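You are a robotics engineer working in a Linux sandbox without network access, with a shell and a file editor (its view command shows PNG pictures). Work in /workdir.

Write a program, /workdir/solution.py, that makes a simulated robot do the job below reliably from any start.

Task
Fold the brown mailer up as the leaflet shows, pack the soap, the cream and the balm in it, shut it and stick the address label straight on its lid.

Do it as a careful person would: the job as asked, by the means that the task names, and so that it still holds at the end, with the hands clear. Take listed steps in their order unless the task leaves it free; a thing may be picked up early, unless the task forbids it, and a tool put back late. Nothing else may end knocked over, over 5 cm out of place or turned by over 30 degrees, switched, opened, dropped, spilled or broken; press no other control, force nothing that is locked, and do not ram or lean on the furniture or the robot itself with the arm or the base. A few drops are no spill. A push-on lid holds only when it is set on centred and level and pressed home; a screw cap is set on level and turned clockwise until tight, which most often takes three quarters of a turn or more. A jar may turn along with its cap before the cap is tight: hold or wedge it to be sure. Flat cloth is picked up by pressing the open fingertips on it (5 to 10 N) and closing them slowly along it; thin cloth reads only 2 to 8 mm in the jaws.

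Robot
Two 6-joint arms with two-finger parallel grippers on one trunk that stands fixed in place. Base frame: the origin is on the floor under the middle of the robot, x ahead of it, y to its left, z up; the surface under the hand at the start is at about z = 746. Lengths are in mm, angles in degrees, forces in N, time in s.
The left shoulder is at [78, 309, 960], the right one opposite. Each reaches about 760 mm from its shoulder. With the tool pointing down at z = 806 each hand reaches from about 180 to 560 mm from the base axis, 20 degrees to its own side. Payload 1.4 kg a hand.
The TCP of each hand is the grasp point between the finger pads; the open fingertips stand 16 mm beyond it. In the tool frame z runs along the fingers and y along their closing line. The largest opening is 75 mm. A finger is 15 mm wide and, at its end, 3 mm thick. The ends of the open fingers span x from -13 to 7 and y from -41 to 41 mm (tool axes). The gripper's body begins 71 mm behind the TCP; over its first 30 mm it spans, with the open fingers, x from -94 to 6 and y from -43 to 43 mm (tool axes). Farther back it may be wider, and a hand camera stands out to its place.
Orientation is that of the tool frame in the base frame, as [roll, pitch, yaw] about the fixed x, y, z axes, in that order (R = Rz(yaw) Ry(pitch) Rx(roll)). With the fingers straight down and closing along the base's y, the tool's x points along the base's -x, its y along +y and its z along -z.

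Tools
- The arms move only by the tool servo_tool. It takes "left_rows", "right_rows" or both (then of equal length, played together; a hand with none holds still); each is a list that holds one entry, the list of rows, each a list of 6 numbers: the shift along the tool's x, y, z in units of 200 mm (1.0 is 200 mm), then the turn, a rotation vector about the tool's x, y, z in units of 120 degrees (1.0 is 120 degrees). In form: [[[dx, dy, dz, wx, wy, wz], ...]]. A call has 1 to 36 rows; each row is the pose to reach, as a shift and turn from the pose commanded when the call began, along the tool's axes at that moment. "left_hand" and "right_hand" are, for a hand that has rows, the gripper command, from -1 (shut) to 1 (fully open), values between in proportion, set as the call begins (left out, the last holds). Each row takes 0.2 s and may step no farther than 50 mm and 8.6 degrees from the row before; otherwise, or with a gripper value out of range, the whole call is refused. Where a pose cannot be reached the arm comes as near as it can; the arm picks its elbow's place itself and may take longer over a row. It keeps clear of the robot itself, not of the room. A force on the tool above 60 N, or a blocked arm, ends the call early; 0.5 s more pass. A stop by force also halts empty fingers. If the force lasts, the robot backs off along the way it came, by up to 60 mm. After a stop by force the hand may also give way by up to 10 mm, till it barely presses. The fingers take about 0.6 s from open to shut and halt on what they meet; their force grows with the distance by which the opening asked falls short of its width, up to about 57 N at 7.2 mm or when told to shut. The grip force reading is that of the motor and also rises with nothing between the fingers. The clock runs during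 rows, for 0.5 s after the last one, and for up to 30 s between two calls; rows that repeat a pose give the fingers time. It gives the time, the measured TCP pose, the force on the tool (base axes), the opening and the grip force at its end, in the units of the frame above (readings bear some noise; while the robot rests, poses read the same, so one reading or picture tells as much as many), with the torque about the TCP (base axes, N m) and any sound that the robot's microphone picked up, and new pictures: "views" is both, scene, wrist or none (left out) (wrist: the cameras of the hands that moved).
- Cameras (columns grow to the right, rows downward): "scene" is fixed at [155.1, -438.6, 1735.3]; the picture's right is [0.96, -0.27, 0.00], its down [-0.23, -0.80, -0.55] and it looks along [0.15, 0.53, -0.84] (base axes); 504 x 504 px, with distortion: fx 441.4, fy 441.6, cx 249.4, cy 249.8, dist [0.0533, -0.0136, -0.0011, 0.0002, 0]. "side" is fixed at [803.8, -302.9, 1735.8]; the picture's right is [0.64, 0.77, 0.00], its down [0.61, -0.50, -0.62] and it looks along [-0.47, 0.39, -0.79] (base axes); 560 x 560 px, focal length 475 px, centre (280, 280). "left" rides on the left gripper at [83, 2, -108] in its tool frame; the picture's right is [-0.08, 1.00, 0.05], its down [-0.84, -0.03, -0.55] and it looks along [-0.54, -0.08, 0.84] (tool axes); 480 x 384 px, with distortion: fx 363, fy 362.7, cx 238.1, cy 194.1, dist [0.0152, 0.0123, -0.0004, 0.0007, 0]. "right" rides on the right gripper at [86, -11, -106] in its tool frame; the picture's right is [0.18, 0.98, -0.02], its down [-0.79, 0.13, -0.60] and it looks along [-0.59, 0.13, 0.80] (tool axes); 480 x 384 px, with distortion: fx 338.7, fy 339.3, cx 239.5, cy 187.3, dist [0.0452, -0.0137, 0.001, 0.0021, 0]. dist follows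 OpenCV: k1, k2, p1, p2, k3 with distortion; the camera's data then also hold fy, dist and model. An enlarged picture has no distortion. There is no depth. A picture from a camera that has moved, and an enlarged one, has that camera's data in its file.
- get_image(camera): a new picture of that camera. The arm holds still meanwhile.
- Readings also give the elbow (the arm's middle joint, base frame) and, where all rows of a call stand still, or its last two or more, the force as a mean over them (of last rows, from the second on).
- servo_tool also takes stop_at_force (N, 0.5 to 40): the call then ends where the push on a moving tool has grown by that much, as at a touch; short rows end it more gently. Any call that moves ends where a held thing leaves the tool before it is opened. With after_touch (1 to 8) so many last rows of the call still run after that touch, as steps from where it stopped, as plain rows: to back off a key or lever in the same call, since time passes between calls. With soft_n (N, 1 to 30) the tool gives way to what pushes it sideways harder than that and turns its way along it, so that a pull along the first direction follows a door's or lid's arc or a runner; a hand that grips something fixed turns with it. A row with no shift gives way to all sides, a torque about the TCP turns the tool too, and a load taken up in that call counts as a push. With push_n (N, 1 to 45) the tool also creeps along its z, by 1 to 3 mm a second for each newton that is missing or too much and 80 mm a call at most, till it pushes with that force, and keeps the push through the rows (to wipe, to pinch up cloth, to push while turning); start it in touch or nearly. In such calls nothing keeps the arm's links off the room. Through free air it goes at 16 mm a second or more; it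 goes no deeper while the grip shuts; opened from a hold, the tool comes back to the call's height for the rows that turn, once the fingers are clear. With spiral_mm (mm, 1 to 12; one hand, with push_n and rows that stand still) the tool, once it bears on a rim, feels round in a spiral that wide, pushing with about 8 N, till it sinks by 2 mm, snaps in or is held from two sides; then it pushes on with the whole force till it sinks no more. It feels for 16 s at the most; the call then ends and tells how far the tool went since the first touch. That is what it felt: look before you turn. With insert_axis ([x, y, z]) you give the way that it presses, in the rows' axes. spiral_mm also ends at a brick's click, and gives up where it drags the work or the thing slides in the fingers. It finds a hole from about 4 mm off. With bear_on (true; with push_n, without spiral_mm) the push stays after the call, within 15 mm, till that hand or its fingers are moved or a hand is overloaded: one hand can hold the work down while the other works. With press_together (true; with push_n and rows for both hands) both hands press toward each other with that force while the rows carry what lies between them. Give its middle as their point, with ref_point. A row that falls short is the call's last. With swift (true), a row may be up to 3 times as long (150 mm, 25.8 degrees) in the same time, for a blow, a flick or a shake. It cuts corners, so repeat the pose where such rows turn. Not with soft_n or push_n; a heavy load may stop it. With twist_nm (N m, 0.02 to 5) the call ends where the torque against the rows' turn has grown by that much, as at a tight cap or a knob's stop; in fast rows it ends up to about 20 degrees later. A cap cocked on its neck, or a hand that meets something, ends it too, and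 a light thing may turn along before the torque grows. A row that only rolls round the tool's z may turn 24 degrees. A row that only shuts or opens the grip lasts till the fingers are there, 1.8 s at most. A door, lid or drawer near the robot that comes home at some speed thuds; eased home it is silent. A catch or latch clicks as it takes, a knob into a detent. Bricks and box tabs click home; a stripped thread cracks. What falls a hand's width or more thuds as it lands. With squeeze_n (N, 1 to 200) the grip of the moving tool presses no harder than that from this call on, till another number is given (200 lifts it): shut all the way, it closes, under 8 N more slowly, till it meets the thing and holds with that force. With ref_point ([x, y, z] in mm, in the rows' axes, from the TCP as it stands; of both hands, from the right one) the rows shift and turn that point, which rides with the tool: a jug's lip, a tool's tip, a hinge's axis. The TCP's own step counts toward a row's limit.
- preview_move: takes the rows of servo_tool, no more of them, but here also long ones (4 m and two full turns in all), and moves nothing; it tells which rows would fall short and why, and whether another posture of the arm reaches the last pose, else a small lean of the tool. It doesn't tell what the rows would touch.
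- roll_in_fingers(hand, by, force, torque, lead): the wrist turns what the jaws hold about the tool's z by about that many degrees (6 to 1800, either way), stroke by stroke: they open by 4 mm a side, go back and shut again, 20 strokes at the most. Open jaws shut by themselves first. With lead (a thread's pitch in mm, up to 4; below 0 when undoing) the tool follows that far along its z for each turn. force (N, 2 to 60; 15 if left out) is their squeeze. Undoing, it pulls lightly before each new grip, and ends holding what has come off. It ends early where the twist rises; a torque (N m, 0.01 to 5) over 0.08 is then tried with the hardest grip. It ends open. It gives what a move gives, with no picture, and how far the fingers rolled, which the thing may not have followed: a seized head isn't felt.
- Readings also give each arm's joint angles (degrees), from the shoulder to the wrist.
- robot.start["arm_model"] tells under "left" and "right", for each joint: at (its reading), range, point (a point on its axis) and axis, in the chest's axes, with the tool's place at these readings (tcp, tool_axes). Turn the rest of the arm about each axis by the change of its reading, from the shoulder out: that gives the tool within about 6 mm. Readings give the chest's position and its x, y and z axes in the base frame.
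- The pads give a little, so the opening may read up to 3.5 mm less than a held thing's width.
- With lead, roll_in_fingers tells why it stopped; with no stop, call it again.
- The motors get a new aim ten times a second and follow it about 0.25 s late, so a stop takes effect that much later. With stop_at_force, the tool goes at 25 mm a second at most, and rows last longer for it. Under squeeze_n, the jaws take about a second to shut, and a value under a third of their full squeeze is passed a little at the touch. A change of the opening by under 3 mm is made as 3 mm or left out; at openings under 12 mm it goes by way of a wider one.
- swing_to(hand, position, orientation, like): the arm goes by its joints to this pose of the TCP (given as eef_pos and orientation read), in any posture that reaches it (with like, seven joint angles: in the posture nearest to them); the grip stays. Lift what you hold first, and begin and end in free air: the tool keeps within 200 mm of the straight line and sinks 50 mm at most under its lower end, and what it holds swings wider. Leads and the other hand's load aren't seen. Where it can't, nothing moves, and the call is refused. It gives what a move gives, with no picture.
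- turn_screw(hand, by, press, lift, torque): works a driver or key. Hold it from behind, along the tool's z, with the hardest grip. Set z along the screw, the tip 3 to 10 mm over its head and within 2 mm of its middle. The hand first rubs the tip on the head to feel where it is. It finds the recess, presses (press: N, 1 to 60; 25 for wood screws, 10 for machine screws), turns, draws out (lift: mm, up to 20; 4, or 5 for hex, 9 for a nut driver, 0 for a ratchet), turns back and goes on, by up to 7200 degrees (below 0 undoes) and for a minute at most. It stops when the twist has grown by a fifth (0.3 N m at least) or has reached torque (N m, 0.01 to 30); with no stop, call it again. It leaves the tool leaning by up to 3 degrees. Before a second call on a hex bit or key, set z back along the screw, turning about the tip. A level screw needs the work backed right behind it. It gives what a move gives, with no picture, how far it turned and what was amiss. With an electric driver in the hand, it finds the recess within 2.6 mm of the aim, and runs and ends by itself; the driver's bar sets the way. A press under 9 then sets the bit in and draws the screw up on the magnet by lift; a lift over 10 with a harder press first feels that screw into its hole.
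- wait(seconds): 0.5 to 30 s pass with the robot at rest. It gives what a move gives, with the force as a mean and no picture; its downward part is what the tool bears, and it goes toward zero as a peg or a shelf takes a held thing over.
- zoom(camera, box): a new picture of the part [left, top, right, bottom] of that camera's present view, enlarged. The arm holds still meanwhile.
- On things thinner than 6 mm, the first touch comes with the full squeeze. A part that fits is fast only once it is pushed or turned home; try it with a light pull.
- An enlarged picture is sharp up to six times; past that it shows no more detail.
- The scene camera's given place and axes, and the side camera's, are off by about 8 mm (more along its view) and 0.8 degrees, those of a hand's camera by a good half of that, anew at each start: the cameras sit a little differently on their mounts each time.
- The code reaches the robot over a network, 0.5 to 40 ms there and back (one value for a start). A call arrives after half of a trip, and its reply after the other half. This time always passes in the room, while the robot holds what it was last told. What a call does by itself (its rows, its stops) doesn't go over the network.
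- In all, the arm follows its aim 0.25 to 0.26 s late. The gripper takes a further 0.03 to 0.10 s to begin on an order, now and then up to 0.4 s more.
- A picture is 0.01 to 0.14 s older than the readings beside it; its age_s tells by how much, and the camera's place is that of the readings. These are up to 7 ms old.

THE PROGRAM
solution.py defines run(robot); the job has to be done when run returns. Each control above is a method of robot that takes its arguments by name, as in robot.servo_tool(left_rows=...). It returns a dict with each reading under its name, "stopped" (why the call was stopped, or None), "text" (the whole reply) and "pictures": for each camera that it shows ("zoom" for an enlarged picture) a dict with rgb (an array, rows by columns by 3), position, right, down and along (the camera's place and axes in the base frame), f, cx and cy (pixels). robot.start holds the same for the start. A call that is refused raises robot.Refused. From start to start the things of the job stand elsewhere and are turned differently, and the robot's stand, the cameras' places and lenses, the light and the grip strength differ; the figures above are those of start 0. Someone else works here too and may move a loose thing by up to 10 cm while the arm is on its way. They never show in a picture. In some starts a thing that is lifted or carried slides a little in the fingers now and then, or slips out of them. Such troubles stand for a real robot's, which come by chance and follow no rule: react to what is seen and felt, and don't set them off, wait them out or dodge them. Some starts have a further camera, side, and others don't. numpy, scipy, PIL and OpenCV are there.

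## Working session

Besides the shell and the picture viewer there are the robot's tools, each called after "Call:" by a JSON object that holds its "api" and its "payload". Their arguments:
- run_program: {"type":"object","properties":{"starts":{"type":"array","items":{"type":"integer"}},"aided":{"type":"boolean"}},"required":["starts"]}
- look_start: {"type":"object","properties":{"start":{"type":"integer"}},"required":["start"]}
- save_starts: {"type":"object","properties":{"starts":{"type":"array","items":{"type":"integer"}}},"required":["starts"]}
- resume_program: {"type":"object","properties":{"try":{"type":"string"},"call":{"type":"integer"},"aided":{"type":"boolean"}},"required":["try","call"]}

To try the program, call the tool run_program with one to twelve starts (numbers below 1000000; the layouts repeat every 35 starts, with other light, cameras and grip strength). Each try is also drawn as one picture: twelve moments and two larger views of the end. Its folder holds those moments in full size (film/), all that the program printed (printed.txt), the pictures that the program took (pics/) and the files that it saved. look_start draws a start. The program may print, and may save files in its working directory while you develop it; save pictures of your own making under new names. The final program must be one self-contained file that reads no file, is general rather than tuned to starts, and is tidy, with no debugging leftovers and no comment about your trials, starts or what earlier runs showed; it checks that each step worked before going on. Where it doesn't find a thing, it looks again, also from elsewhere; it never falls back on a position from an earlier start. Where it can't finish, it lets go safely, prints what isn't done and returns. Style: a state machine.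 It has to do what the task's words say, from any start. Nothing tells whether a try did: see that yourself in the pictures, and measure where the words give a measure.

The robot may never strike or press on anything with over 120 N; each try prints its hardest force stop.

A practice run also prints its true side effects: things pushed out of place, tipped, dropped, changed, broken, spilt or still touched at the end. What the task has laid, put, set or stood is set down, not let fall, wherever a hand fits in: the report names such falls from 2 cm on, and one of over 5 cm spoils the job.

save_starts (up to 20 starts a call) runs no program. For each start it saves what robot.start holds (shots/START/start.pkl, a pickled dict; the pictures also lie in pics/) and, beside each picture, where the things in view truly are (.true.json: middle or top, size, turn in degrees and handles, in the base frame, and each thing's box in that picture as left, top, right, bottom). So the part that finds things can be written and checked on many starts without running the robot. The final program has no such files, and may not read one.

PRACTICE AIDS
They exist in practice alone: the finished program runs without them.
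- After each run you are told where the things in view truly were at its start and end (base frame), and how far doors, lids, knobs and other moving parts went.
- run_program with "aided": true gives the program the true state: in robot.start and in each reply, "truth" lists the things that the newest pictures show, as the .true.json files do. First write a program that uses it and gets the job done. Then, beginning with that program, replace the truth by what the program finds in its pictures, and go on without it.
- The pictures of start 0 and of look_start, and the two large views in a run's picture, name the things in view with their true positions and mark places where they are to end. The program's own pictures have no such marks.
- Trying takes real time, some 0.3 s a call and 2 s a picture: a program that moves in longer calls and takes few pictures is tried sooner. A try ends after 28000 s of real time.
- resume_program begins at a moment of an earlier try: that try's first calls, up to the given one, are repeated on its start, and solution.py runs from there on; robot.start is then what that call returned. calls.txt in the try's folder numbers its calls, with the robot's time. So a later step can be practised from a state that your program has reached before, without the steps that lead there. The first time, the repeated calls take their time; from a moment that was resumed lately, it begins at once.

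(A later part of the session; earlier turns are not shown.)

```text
truly, at the end (base frame, mm): brown mailer middle [404.0, 13.0, 758.0], turned -93.0 degrees; soap middle [397.0, 11.0, 787.0], turned -90.0 degrees; brown mailer inside top [408.0, 12.0, 759.0], turned -93.0 degrees; cream middle [422.0, 11.0, 768.0], turned -90.0 degrees; balm middle [383.0, 11.0, 768.0], turned -92.0 degrees; address label middle [408.0, 12.0, 820.0], turned -94.0 degrees; label feeder middle [480.0, -440.0, 794.0], turned -91.0 degrees; teal t-shirt middle [383.0, -631.0, 793.0], its own corners (two of the hem, then the upper outer ends) [[377.0, -710.0, 758.0], [371.0, -637.0, 758.0], [480.0, -589.0, 757.0], [297.0, -679.0, 757.0]], the middle of its top edge [402.0, -549.0, 761.0], 19% lying open; order board middle [565.0, 429.0, 759.0], turned 136.0 degrees; brown mailer left wall top middle [410.0, 108.0, 822.0], turned to 79.0 degrees (shut 90.0, open 0.0); brown mailer left outer wall middle [410.0, 111.0, 790.0], turned to 89.7 degrees (shut 90.0, open 0.0); brown mailer left inner wall middle [410.0, 104.0, 791.0], turned to 100.2 degrees (shut 90.0, open 0.0); brown mailer left lid wing middle [410.0, 98.0, 795.0], turned to 93.3 degrees (shut 90.0, open 0.0); brown mailer right wall top middle [399.0, -82.0, 822.0], turned to 79.9 degrees (shut 90.0, open 0.0); brown mailer right front ear middle [367.0, -81.0, 788.0], turned to 89.5 degrees (shut 90.0, open 0.0); brown mailer left back ear middle [441.0, 106.0, 788.0], turned to 89.5 degrees (shut 90.0, open 0.0)
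truly, parts that move: brown mailer front wall turns from 90 (shut) to 0 (open) degrees: 0 at the start, 0 to 154.9 on the way, 89.2 at the end; brown mailer right front ear turns from 90 (shut) to 0 (open) degrees: -0 at the start, -52.5 to 160.3 on the way, 89.5 at the end; brown mailer left front ear turns from 90 (shut) to 0 (open) degrees: -0 at the start, -25 to 165.5 on the way, 89.5 at the end; brown mailer right outer wall turns from 90 (shut) to 0 (open) degrees: -0 at the start, -0 to 90.5 on the way, 89.6 at the end; brown mailer right wall top turns from 90 (shut) to 0 (open) degrees: 0 at the start, 0 to 98.9 on the way, 79.9 at the end; brown mailer left outer wall turns from 90 (shut) to 0 (open) degrees: -0 at the start, -0 to 90.6 on the way, 89.7 at the end; brown mailer right inner wall turns from 90 (shut) to 0 (open) degrees: 0 at the start, -0.3 to 110.3 on the way, 99.4 at the end; brown mailer left wall top turns from 90 (shut) to 0 (open) degrees: 0 at the start, 0 to 98.9 on the way, 79 at the end
The mailer is packed, shut and labelled.

start 261: the program ran to its end; ended at 1041 s after 552 calls; force stops 0; side effects: none; picture: runs/101_start261/film.png
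truly, at the start (base frame, mm): brown mailer middle [314.0, -2.0, 757.0], turned -78.0 degrees; soap middle [401.0, 388.0, 771.0], turned 76.0 degrees; brown mailer inside top [318.0, -1.0, 759.0], turned -78.0 degrees; cream middle [306.0, 416.0, 771.0], turned -57.0 degrees; balm middle [227.0, 423.0, 770.0], turned 139.0 degrees; address label middle [416.0, -330.0, 831.0], turned -88.0 degrees; label feeder middle [442.0, -330.0, 793.0], turned -88.0 degrees; brown mailer left inner wall middle [271.0, 192.0, 757.0], turned to 0.0 degrees (shut 90.0, open 0.0); brown mailer left wall top middle [279.0, 159.0, 757.0], turned to 0.0 degrees (shut 90.0, open 0.0); order board middle [303.0, 416.0, 759.0], turned -104.0 degrees; brown mailer left outer wall middle [286.0, 125.0, 757.0], turned to -0.0 degrees (shut 90.0, open 0.0); brown mailer left back ear middle [373.0, 133.0, 757.0], turned to 0.0 degrees (shut 90.0, open 0.0); teal t-shirt middle [408.0, -571.0, 793.0], its own corners (two of the hem, then the upper outer ends) [[417.0, -649.0, 757.0], [397.0, -578.0, 757.0], [495.0, -511.0, 757.0], [332.0, -634.0, 757.0]], the middle of its top edge [411.0, -486.0, 761.0], 19% lying open; brown mailer right inner wall middle [356.0, -197.0, 757.0], turned to 0.0 degrees (shut 90.0, open 0.0); brown mailer left front ear middle [204.0, 97.0, 757.0], turned to -0.0 degrees (shut 90.0, open 0.0); brown mailer right wall top middle [349.0, -163.0, 757.0], turned to 0.0 degrees (shut 90.0, open 0.0)
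truly, at the end (base frame, mm): brown mailer middle [426.0, 13.0, 757.0], turned -90.0 degrees; soap middle [420.0, 15.0, 787.0], turned -90.0 degrees; brown mailer inside top [430.0, 13.0, 759.0], turned -90.0 degrees; cream middle [446.0, 15.0, 768.0], turned -92.0 degrees; balm middle [403.0, 16.0, 768.0], turned 90.0 degrees; address label middle [427.0, 16.0, 821.0], turned -89.0 degrees; order board middle [303.0, 416.0, 759.0], turned -104.0 degrees; label feeder middle [442.0, -330.0, 793.0], turned -89.0 degrees; teal t-shirt middle [408.0, -571.0, 793.0], its own corners (two of the hem, then the upper outer ends) [[417.0, -649.0, 757.0], [397.0, -578.0, 757.0], [495.0, -511.0, 757.0], [332.0, -634.0, 757.0]], the middle of its top edge [411.0, -486.0, 761.0], 19% lying open; left drawer of the table middle [377.0, 328.0, 661.0], slid to 0.0 (shut 0.0, open 310.0); brown mailer left wall top middle [426.0, 109.0, 821.0], turned to 82.1 degrees (shut 90.0, open 0.0); brown mailer left front ear middle [394.0, 108.0, 788.0], turned to 89.5 degrees (shut 90.0, open 0.0); right drawer of the table middle [449.0, -267.0, 661.0], slid to 0.0 (shut 0.0, open 310.0); brown mailer left outer wall middle [426.0, 112.0, 789.0], turned to 89.6 degrees (shut 90.0, open 0.0); brown mailer left inner wall middle [426.0, 105.0, 790.0], turned to 97.2 degrees (shut 90.0, open 0.0); brown mailer right wall top middle [426.0, -82.0, 821.0], turned to 81.5 degrees (shut 90.0, open 0.0)
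truly, parts that move: brown mailer left inner wall turns from 90 (shut) to 0 (open) degrees: 0 at the start, 0 to 108.7 on the way, 97.2 at the end; brown mailer left wall top turns from 90 (shut) to 0 (open) degrees: 0 at the start, 0 to 98.8 on the way, 82.1 at the end; brown mailer left outer wall turns from 90 (shut) to 0 (open) degrees: -0 at the start, -0 to 90.6 on the way, 89.6 at the end; brown mailer left back ear turns from 90 (shut) to 0 (open) degrees: 0 at the start, -30.2 to 162.4 on the way, 89.5 at the end; brown mailer right inner wall turns from 90 (shut) to 0 (open) degrees: 0 at the start, -0.4 to 109.4 on the way, 97.8 at the end; brown mailer left front ear turns from 90 (shut) to 0 (open) degrees: -0 at the start, -13.8 to 162.6 on the way, 89.5 at the end; brown mailer right wall top turns from 90 (shut) to 0 (open) degrees: 0 at the start, 0 to 98.8 on the way, 81.5 at the end; brown mailer right front ear turns from 90 (shut) to 0 (open) degrees: -0 at the start, -31 to 165.2 on the way, 89.5 at the end
The mailer is packed, shut and labelled.
```

```bash
cd /workdir && ls src tools exp && wc -l src/*
```

```text
exp:
a.py
calib.py
e1.py
e10.py
e11.py
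e12.py
e13.py
e14.py
e15.py
e16.py
e17.py
e18.py
e19.py
e2.py
e20.py
e21.py
e3.py
e3b.py
e4.py
e5.py
e5b.py
e6.py
e7.py
e8.py
e9.py
job.py
k_lid_pinch_tuck.txt
p.py
part.py
re.py
s.py
squeeze.py
squeeze2.py
squeeze3.py

src:
a_kin.py
b_card.py
b_fit.py
c_rig.py
d_plan.py
e_survey.py
f_moves.py
g_sight.py
h_walls.py
i_sides.py
j_pack.py
k_lid.py
m_label.py
n_job.py
z_dev.py

tools:
bm
build.py
cal.py
cal2.py
calls.py
crease.py
ctx.py
data.py
dent.py
dev.py
ed.py
ends.py
film.py
final.py
hf.py
hf2.py
lab.py
labfit.py
last
layouts.py
lid.py
logs.py
looks.py
map.py
mk.py
mm
mock.py
n
nn
nr
one.py
q.py
rect0.py
roll.py
scan.py
ser.py
sheet.py
show.py
sm
t1.py
t10.py
t11.py
t12.py
t13.py
t14.py
t15.py
t2.py
t3.py
t4.py
t5.py
t6.py
t7.py
t8.py
t9.py
vis.py
vis2.py
   164 src/a_kin.py
   320 src/b_card.py
   267 src/b_fit.py
   354 src/c_rig.py
   144 src/d_plan.py
   192 src/e_survey.py
   251 src/f_moves.py
   329 src/g_sight.py
   218 src/h_walls.py
   185 src/i_sides.py
    96 src/j_pack.py
   239 src/k_lid.py
   140 src/m_label.py
   355 src/n_job.py
   156 src/z_dev.py
  3410 total
```

View /workdir/runs/101_start255/film.png

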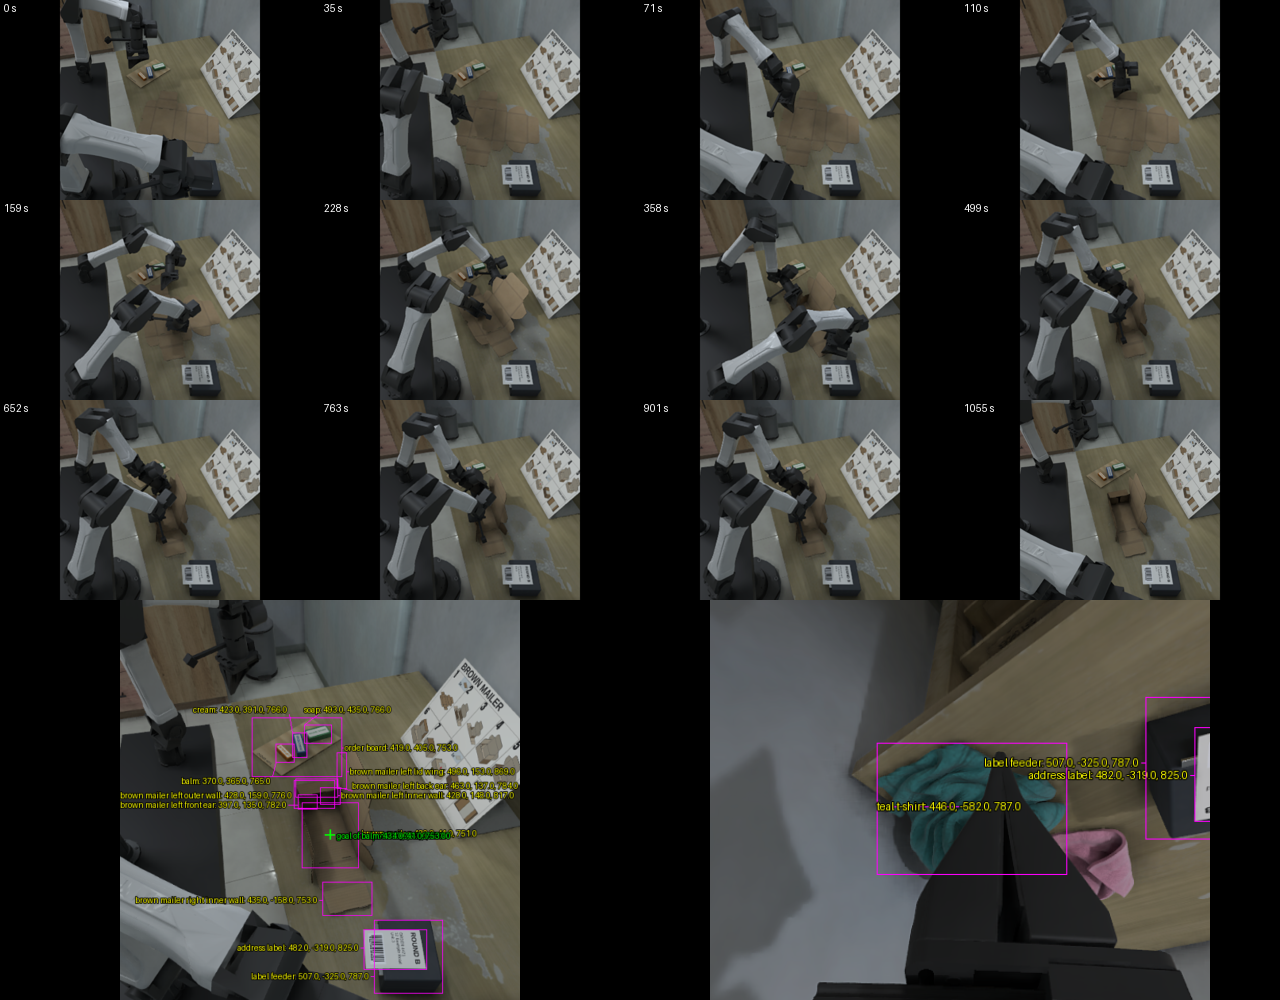

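View /workdir/runs/101_start253/film.png

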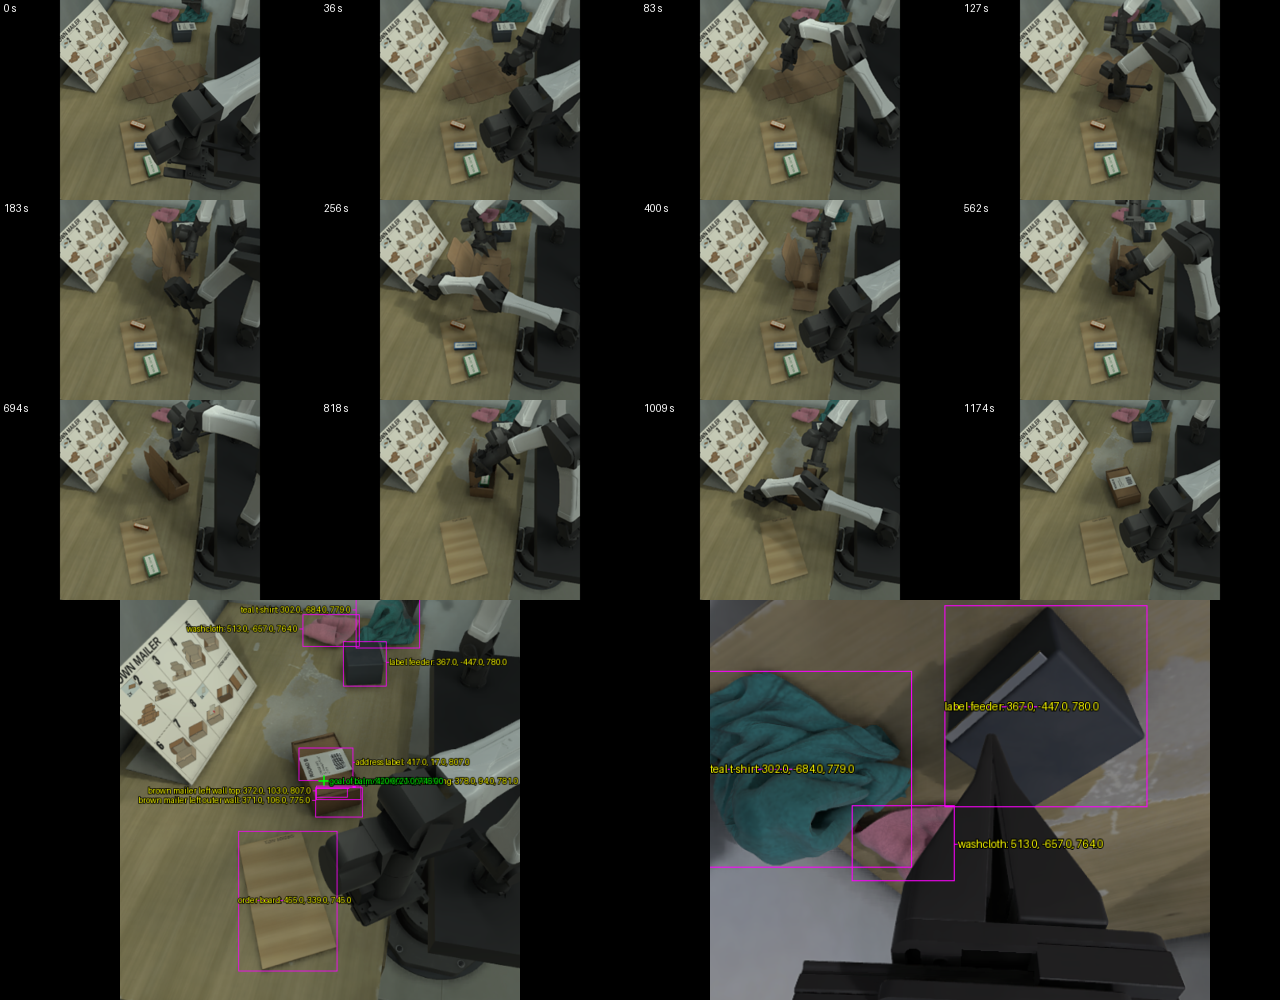

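```bash
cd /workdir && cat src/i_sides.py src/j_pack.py
```

```text
from h_walls import *  # DEV


# ---------------------------------------------------------------- the double side walls

def on_flap(outer, roll, along):
    """How far out from the side crease, and how high, a point on the inner wall's outer face is."""
    return (polar(TOP_AT - WIDTH, outer) + polar(INNER_AT - TOP_AT, outer + roll / 2) + polar(along, outer + roll)
            + polar(MID, outer + roll - 90) + (0, MID))


class SideFolder(WallFolder):

    def take_front(self, hand, shapes=()):
        """Grip the front wall from above. That squares it, and the box then goes with this hand."""
        if self.holds.get(hand) == "front":
            return
        self.release(hand)
        self.make_way(hand)
        s, opening = SIGN[hand], 44
        upright = self.shape({"front": 90})

        def at(way, lean, v):
            return fork(self.rim("front", (-DEPTH - HEIGHT, s * v), 180, upright), way, THICK, 90, lean, depth=28)

        options = [(w, b, v) for w in (1, -1) for b in range(-40, 41, 10) for v in (24, 40, 56)]
        centres, radii, _ = body_spheres(self.arms[hand], [at(*o) for o in options], 0)
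        across = (radii - s * apply(inv(self.place), centres)[..., 1]).max(1)
        pose = at(*self.choose(hand, list(zip(across / 80, options)),
                               [(at, {**upright, **a}, opening) for a in shapes or [{}]], False, ["front"]))
        self.go(hand, shifted(pose, 45 * EZ), opening, [pose])
        self.rig.grip(hand, 0)
        st(self, "took", hand)  # TRACE
        self.holds[hand] = "front"
        if not 1 < self.arms[hand].opening < 5:
            raise Failure("the front wall is not in the fingers")
        self.rig.press(hand, -12 * EZ)
        slip = gap(self.place, self.arms[hand].pose)[:3] - gap(self.place, pose)[:3]
        self.angles, self.grasp = upright, shifted(inv(self.place) @ pose, slip * EY)
        self.follow(hand)

    def take_side(self, hand):
        """Grip a finished side wall from above, near its front end."""
        if self.holds.get(hand) == "side":
            return
        self.make_way(hand)
        s = SIGN[hand]
        crease = self.rim("bottom", (-12, s * WIDTH), s * 90)

        def at(lean):
            return fork(crease, s, 9.7, 0, -s * lean, MID, 42)

        pose = at(*self.choose(hand, [(abs(b - 48) / 50, (b,)) for b in range(20, 57, 4)], [(at, self.angles, 36)],
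                               skip=[n for n in PANELS if n.startswith(hand) and "wing" not in n]))
        self.go(hand, shifted(pose, 36 * EZ), 36, [pose])
        self.rig.grip(hand, 0)
        st(self, "took", hand)  # TRACE
        self.holds[hand] = "side"
        if not 6 < self.arms[hand].opening < 12:
            raise Failure("the side wall is not in the fingers")
        self.grasp = inv(self.place) @ pose
        self.rig.press(hand, -6 * EZ)

    def follow(self, hand):
        """The box stands where the hand that grips it has got to."""
        pose = self.arms[hand].pose
        turn = placed(0, 0, heading_of(pose @ inv(self.grasp)))
        self.place = shifted(turn, (pose[:3, 3] - apply(turn, self.grasp[:3, 3])) * vec(1, 1, 0))

    def carry(self, hand, place):
        """Slide the held box to another place."""
        self.make_way(hand)
        self.shove(hand, [place @ self.grasp] * 2, [np.zeros(3), -8 * EZ], 50)
        self.follow(hand)

    def heel(self, hand, rise):
        """Roll the held box so that its flap on the far side from this hand leaves the table."""
        foot = EAR_END if self.angles[hand + " back ear"] < 45 else WIDTH
        pose = self.place @ hinge(SIGN[hand] * foot * EY, -SIGN[hand] * EX, math.degrees(rise / (foot + INNER_END))) @ self.grasp
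        self.shove(hand, [pose, pose], [np.zeros(3), -12 * EZ * (rise == 0)], 40)
        if rise == 0:
            self.follow(hand)

    def raise_flap(self, hand):
        """Carry the side flap up by its edge until the outer wall stands and the inner wall leans in."""
        s, opening = SIGN[hand], 30
        crease = self.rim("bottom", (-2, s * WIDTH), s * 90)
        length = INNER_END - INNER_AT

        def at(lean, outer, roll):
            tilt = np.interp(outer, (10, 90), (40, 25))
            tip = on_flap(outer, roll, length) - polar(15, max(outer + roll, 90 - tilt))
            return fork(crease, s, opening, tilt, -s * lean * min(1, outer / 60), tip[0], max(tip[1], 4))

        steps = ((10, 8), (25, 12), (45, 16), (65, 22), (82, 32), (92, 50), (94, 75))
        lean, = self.choose(hand, [(b / 200, (b,)) for b in range(0, 41, 5)],
                            [(lambda b, k=k: at(b, *k), self.angles, opening) for k in steps[2::2]])
        self.go(hand, fork(crease, s, 50, 40, 0, 180, 75), 50)
        edge = on_flap(self.angles[hand + " outer"], self.angles[hand + " top"] + self.angles[hand + " inner"], length)
        self.heel(other(hand), max(72 - edge[1], 1))
        st(self, "heeled", other(hand))  # TRACE
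        self.rig.line(hand, [fork(crease, s, 50, 40, 0, *tip) for tip in ((150, 56), (108, 38))], 50)
        self.heel(other(hand), 0)
        crease = self.rim("bottom", (-2, s * WIDTH), s * 90)
        st(self, "under", hand)  # TRACE
        self.shove(hand, [at(lean, *k) for k in steps[1:]], [crease[:3, :3] @ vec(0, *polar(1, sum(k) + 90)) for k in steps[1:]],
                   60, opening)
        st(self, "flap up", hand)  # TRACE
        self.rig.call("wait", seconds=5)
        self.rig.line(hand, [at(lean, *k) for k in ((85, 55), (65, 40), (45, 28), (32, 22))], 80)
        st(self, "flap eased", hand)  # TRACE
        self.angles.update({hand + " outer": 36, hand + " top": 33, hand + " inner": 3})

    def roll_flap(self, hand):
        """One finger rolls the inner wall over the ears, the other backs the outer wall; then they pinch."""
        s, wide = SIGN[hand], 62
        crease = self.rim("bottom", (28, s * WIDTH), s * 90)
        outer, roll = self.angles[hand + " outer"], self.angles[hand + " top"] + self.angles[hand + " inner"]

        def forward(pose, way):
            return shifted(pose, -way * self.place[:3, 0])

        def over(lean, outer, roll, tilt, off=0.0):
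            tip = on_flap(outer, roll, 38) + polar(off + 1, outer + roll - 90) + polar(wide, -tilt)
            less = np.interp(outer + roll, (80, 200), (lean - 22, 0))
            return forward(fork(crease, s, wide, tilt, s * (less - lean), *tip), 1.2 * less)

        def astride(lean, opening, height, tilt):
            return fork(crease, s, opening, tilt, -s * lean, MID, height)

        steep = np.clip(112 - outer - roll, 20, 50)
        steps = [(outer, roll, steep, 10), ((outer + 85) / 2, roll + 8, steep)]
        steps += [k for k in ((86, 55, 22), (92, 80, 20)) if k[1] > roll + 8] + [(92, 108, 15)]
        # Under a lid that leans in, the hand works nearer the front, or it would catch on the wing.
        lean, way = self.choose(hand, [(b / 50 + w / 20, (b, w)) for b in (44, 48) for w in range(0, 19, 3)],
                                [(lambda b, w, k=k: forward(over(b, *k), w), self.angles, wide) for k in steps]
                                + [(lambda b, w: forward(astride(b, 12, 25, 0), w), self.angles, 30)],
                                skip=[n for n in PANELS if n.startswith(hand) and "wing" not in n])
        crease = forward(crease, way)
        if roll < 90:
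            self.go(hand, over(lean, *steps[0]), wide)
            self.shove(hand, [over(lean, *k) for k in steps[1:]],
                       [crease[:3, :3] @ vec(0, *polar(1 + k[1] / 40, k[0] + k[1] + 90)) for k in steps[1:]], 45)
        else:
            # A flap that has been rolled before is lifted by its outer wall, or its edge would come down on the ears.
            first, *arc = [fork(crease, s, 75, 96 - a, -s * lean * a / 90, *(polar(56, a) + (MID, 0)))
                           for a in np.linspace(outer - 14, 90, 5)]
            self.go(hand, backed(first, 25), 75, [first, *arc], 40)
            self.rig.line(hand, [astride(lean, 60, 56, 8)] * 2, grip=60)
        st(self, "over", hand)  # TRACE
        self.holds[hand] = "side"
        for opening, height, tilt in ((52, 38, 6), (36, 30, 2), (20, 24, 0)):
            self.shove(hand, [astride(lean, opening, height, tilt)] * 2, [-1.5 * EZ] * 2, 50, opening)
        self.angles.update({f"{hand} {part}": 90.0 for part in ("outer", "top", "inner", "front ear", "back ear")})
        arm, palm = self.arms[hand], 66 - 79 * math.cos(math.radians(lean)) + 6.5 * math.sin(math.radians(lean))
        for attempt in range(9):
            self.rig.play({hand: [astride(lean, 9, palm + 8, 0)] * 5}, {hand: 0}, squeeze_n=200)
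            st(self, "shut", hand)  # TRACE
            if arm.opening < 6:
                raise Failure(f"the {hand} wall is not in the fingers")
            if arm.opening > 9.4:
                # The tabs scrape on the bottom: rolling the shut hand outward lifts the inner wall.
                self.rig.line(hand, [astride(lean, 14, palm + 12, 9)] * 3)
                st(self, "sheared", hand)  # TRACE
                if arm.opening < 11.5 + 0.3 * attempt:
                    self.rig.line(hand, [astride(lean, 9, palm + 8, 0)] * 3)
                    st(self, "shut", hand)  # TRACE
            if arm.opening < 9.8 + 0.3 * attempt and self.rig.heard.count("click") < 2:
                # The tabs stand on the bottom: with a slack grip the palm presses them into their slots.
                self.rig.grip(hand, 0, squeeze_n=9)
                self.shove(hand, [astride(lean, 9, palm + k, 0) for k in (0, 0, 0, 0, 9, 9, 9)],
                           [-min(12 + 2 * attempt, 24) * k * EZ for k in (1, 1, 1, 1, 0, 0, 0)], 30)
                st(self, "press", hand)  # TRACE
            if self.rig.heard.count("click") > 1:
                break
            self.rig.grip(hand, 26, squeeze_n=200)
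        if "click" not in self.rig.heard:
            self.angles.update({f"{hand} outer": 80, f"{hand} top": 75, f"{hand} inner": 55})
            raise Failure(f"the tabs of the {hand} wall did not click home")
        self.rig.play({hand: [astride(lean, 9, palm + 4, 0)] * 3}, {hand: 0}, {hand: [-6 * EZ]}, squeeze_n=200)
        self.rig.heard = ""
        self.walls.append(hand)
        self.angles.update(front=89.5, back=89.5)
        self.follow(other(hand))
        self.grasp = inv(self.place) @ arm.pose
from i_sides import *  # DEV


# ---------------------------------------------------------------- the goods

# Each lies across the box: how far back, and how the hand is rolled to clear the walls and the lid.
BERTHS = {"cream": (14, -8), "balm": (-18, -1), "soap": (-4, -6)}
GRIP_HEIGHT = 6
# What a hand carries: the poses that would put it back, and how it is held.
Burden = namedtuple("Burden", "way_back grip")


class Packer(SideFolder):

    def pick(self, name):
        """Take a carton across its width, slowly and lightly."""
        hand, arm, carton = "left", self.arms["left"], self.goods[name]
        # The slim cartons show their length better than their width.
        width = 2 * (carton.half[1] if name == "soap" else 0.311 * carton.half[0])
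        opening = min(width + 17.3, 75)

        def at(flip, lean, roll):
            axes = rot(EX, roll) @ rot(EY, lean) @ leaning(0, 0, 0)
            return carton.place @ placed(0, 0, flip) @ tip_pose((0, 0, GRIP_HEIGHT - carton.half[2]), axes)

        options = [(abs(b - 20) / 60 + abs(r) / 15, (f, b, r))
                   for f in (0, 180) for b in range(5, 51, 5) for r in range(-24, 25, 6)]
        del self.obstacles[name]
        try:
            flip, lean, roll = self.choose(hand, options, [(at, self.angles, opening)])
        finally:
            self.obstacles[name] = carton
        pose = at(flip, lean, roll)
        above = self.within_reach(hand, shifted(backed(pose, 25), 15 * EZ))
        self.go(hand, above, opening, [above])
        if not self.still_lies(name):
            raise Failure(f"the {name} has been moved")
        self.rig.line(hand, [pose], 40)
        if arm.pose[2, 3] < pose[2, 3] + 7:
            self.rig.grip(hand, 0, 9, squeeze_n=7) if name == "soap" else self.ease_shut(hand)
        st(self, "gripped " + name, hand); note(lab(name))  # TRACE
        if not width / 2 - 2 < arm.opening < width + 10:
            self.rig.line(hand, [pose, pose, above], 60, opening)
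            raise Failure(f"the {name} is not in the fingers")
        del self.obstacles[name]
        reach = carton.half[0] - carton.half[1]
        arm.load = [(*p, np.hypot(*carton.half[1:]) + 3)
                    for p in apply(inv(pose) @ carton.place, np.linspace(-reach * EX, reach * EX, 4))]
        self.burdens[hand] = Burden([above, pose], lean)
        self.rig.line(hand, [above], 60)
        self.check_carton(name)

    def ease_shut(self, hand):
        """Jaws that have met resistance go on more softly, so the tips drag on the board as they begin to shut."""
        pose = self.arms[hand].goal
        low = shifted(pose, -4 * EZ)
        self.shove(hand, [low] * 4, [-k * EZ for k in (2, 10, 18, 18)])
        self.rig.play({hand: [low] * 6}, {hand: 0}, {hand: [-18 * EZ]}, squeeze_n=4)
        st(self, "stalled", hand)  # TRACE
        self.shove(hand, [low] * 2 + [pose] * 6, [-k * EZ for k in [8] + [0] * 7])

    def check_carton(self, name):
        if self.arms["left"].opening < 10:
            self.unload("left", 0)
            raise Failure(f"the {name} has slipped out of the fingers")

    def unload(self, hand, opening):
        del self.burdens[hand]
        self.arms[hand].load = []
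        self.rig.grip(hand, opening, 3, squeeze_n=200)

    def put_back(self, hand):
        above, pose = self.burdens[hand].way_back
        self.go(hand, above, None, [pose], 40)
        self.unload(hand, self.arms[hand].opening + 14)
        self.rig.line(hand, [above], 60)

    def stow(self, name):
        """Set the carton down in the box. The soap lies on the other two."""
        hand, arm = "left", self.arms["left"]
        floor = THICK + (name == "soap") * CARTON_HEIGHT
        u, roll = BERTHS[name]
        axes = rot(EX, roll) @ rot(EY, self.burdens[hand].grip) @ leaning(0, 0, 0)
        pose = self.place @ placed(u, 0, 90) @ tip_pose((0, 0, floor + GRIP_HEIGHT), axes)
        above = shifted(pose, (HEIGHT + 30 - floor) * (EZ + math.tan(math.radians(roll)) * self.place[:3, 0]))
        self.go(hand, above, None, [above] * 6)
        st(self, "above", hand); note(lab(name))  # TRACE
        self.check_carton(name)
        self.shove(hand, [shifted(pose, 10 * EZ), pose, pose, pose], [-k * EZ for k in (0, 0, 1.5, 1.5)], 50)
        st(self, "down", hand); note(lab(name))  # TRACE
        if arm.pose[2, 3] > pose[2, 3] + 16:
            self.rig.line(hand, [above], 80)
            raise Failure(f"the {name} does not go down into the box")
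        self.unload(hand, arm.opening + 7)
        self.rig.line(hand, [above], 80)
        st(self, "out", hand); note(lab(name))  # TRACE
```

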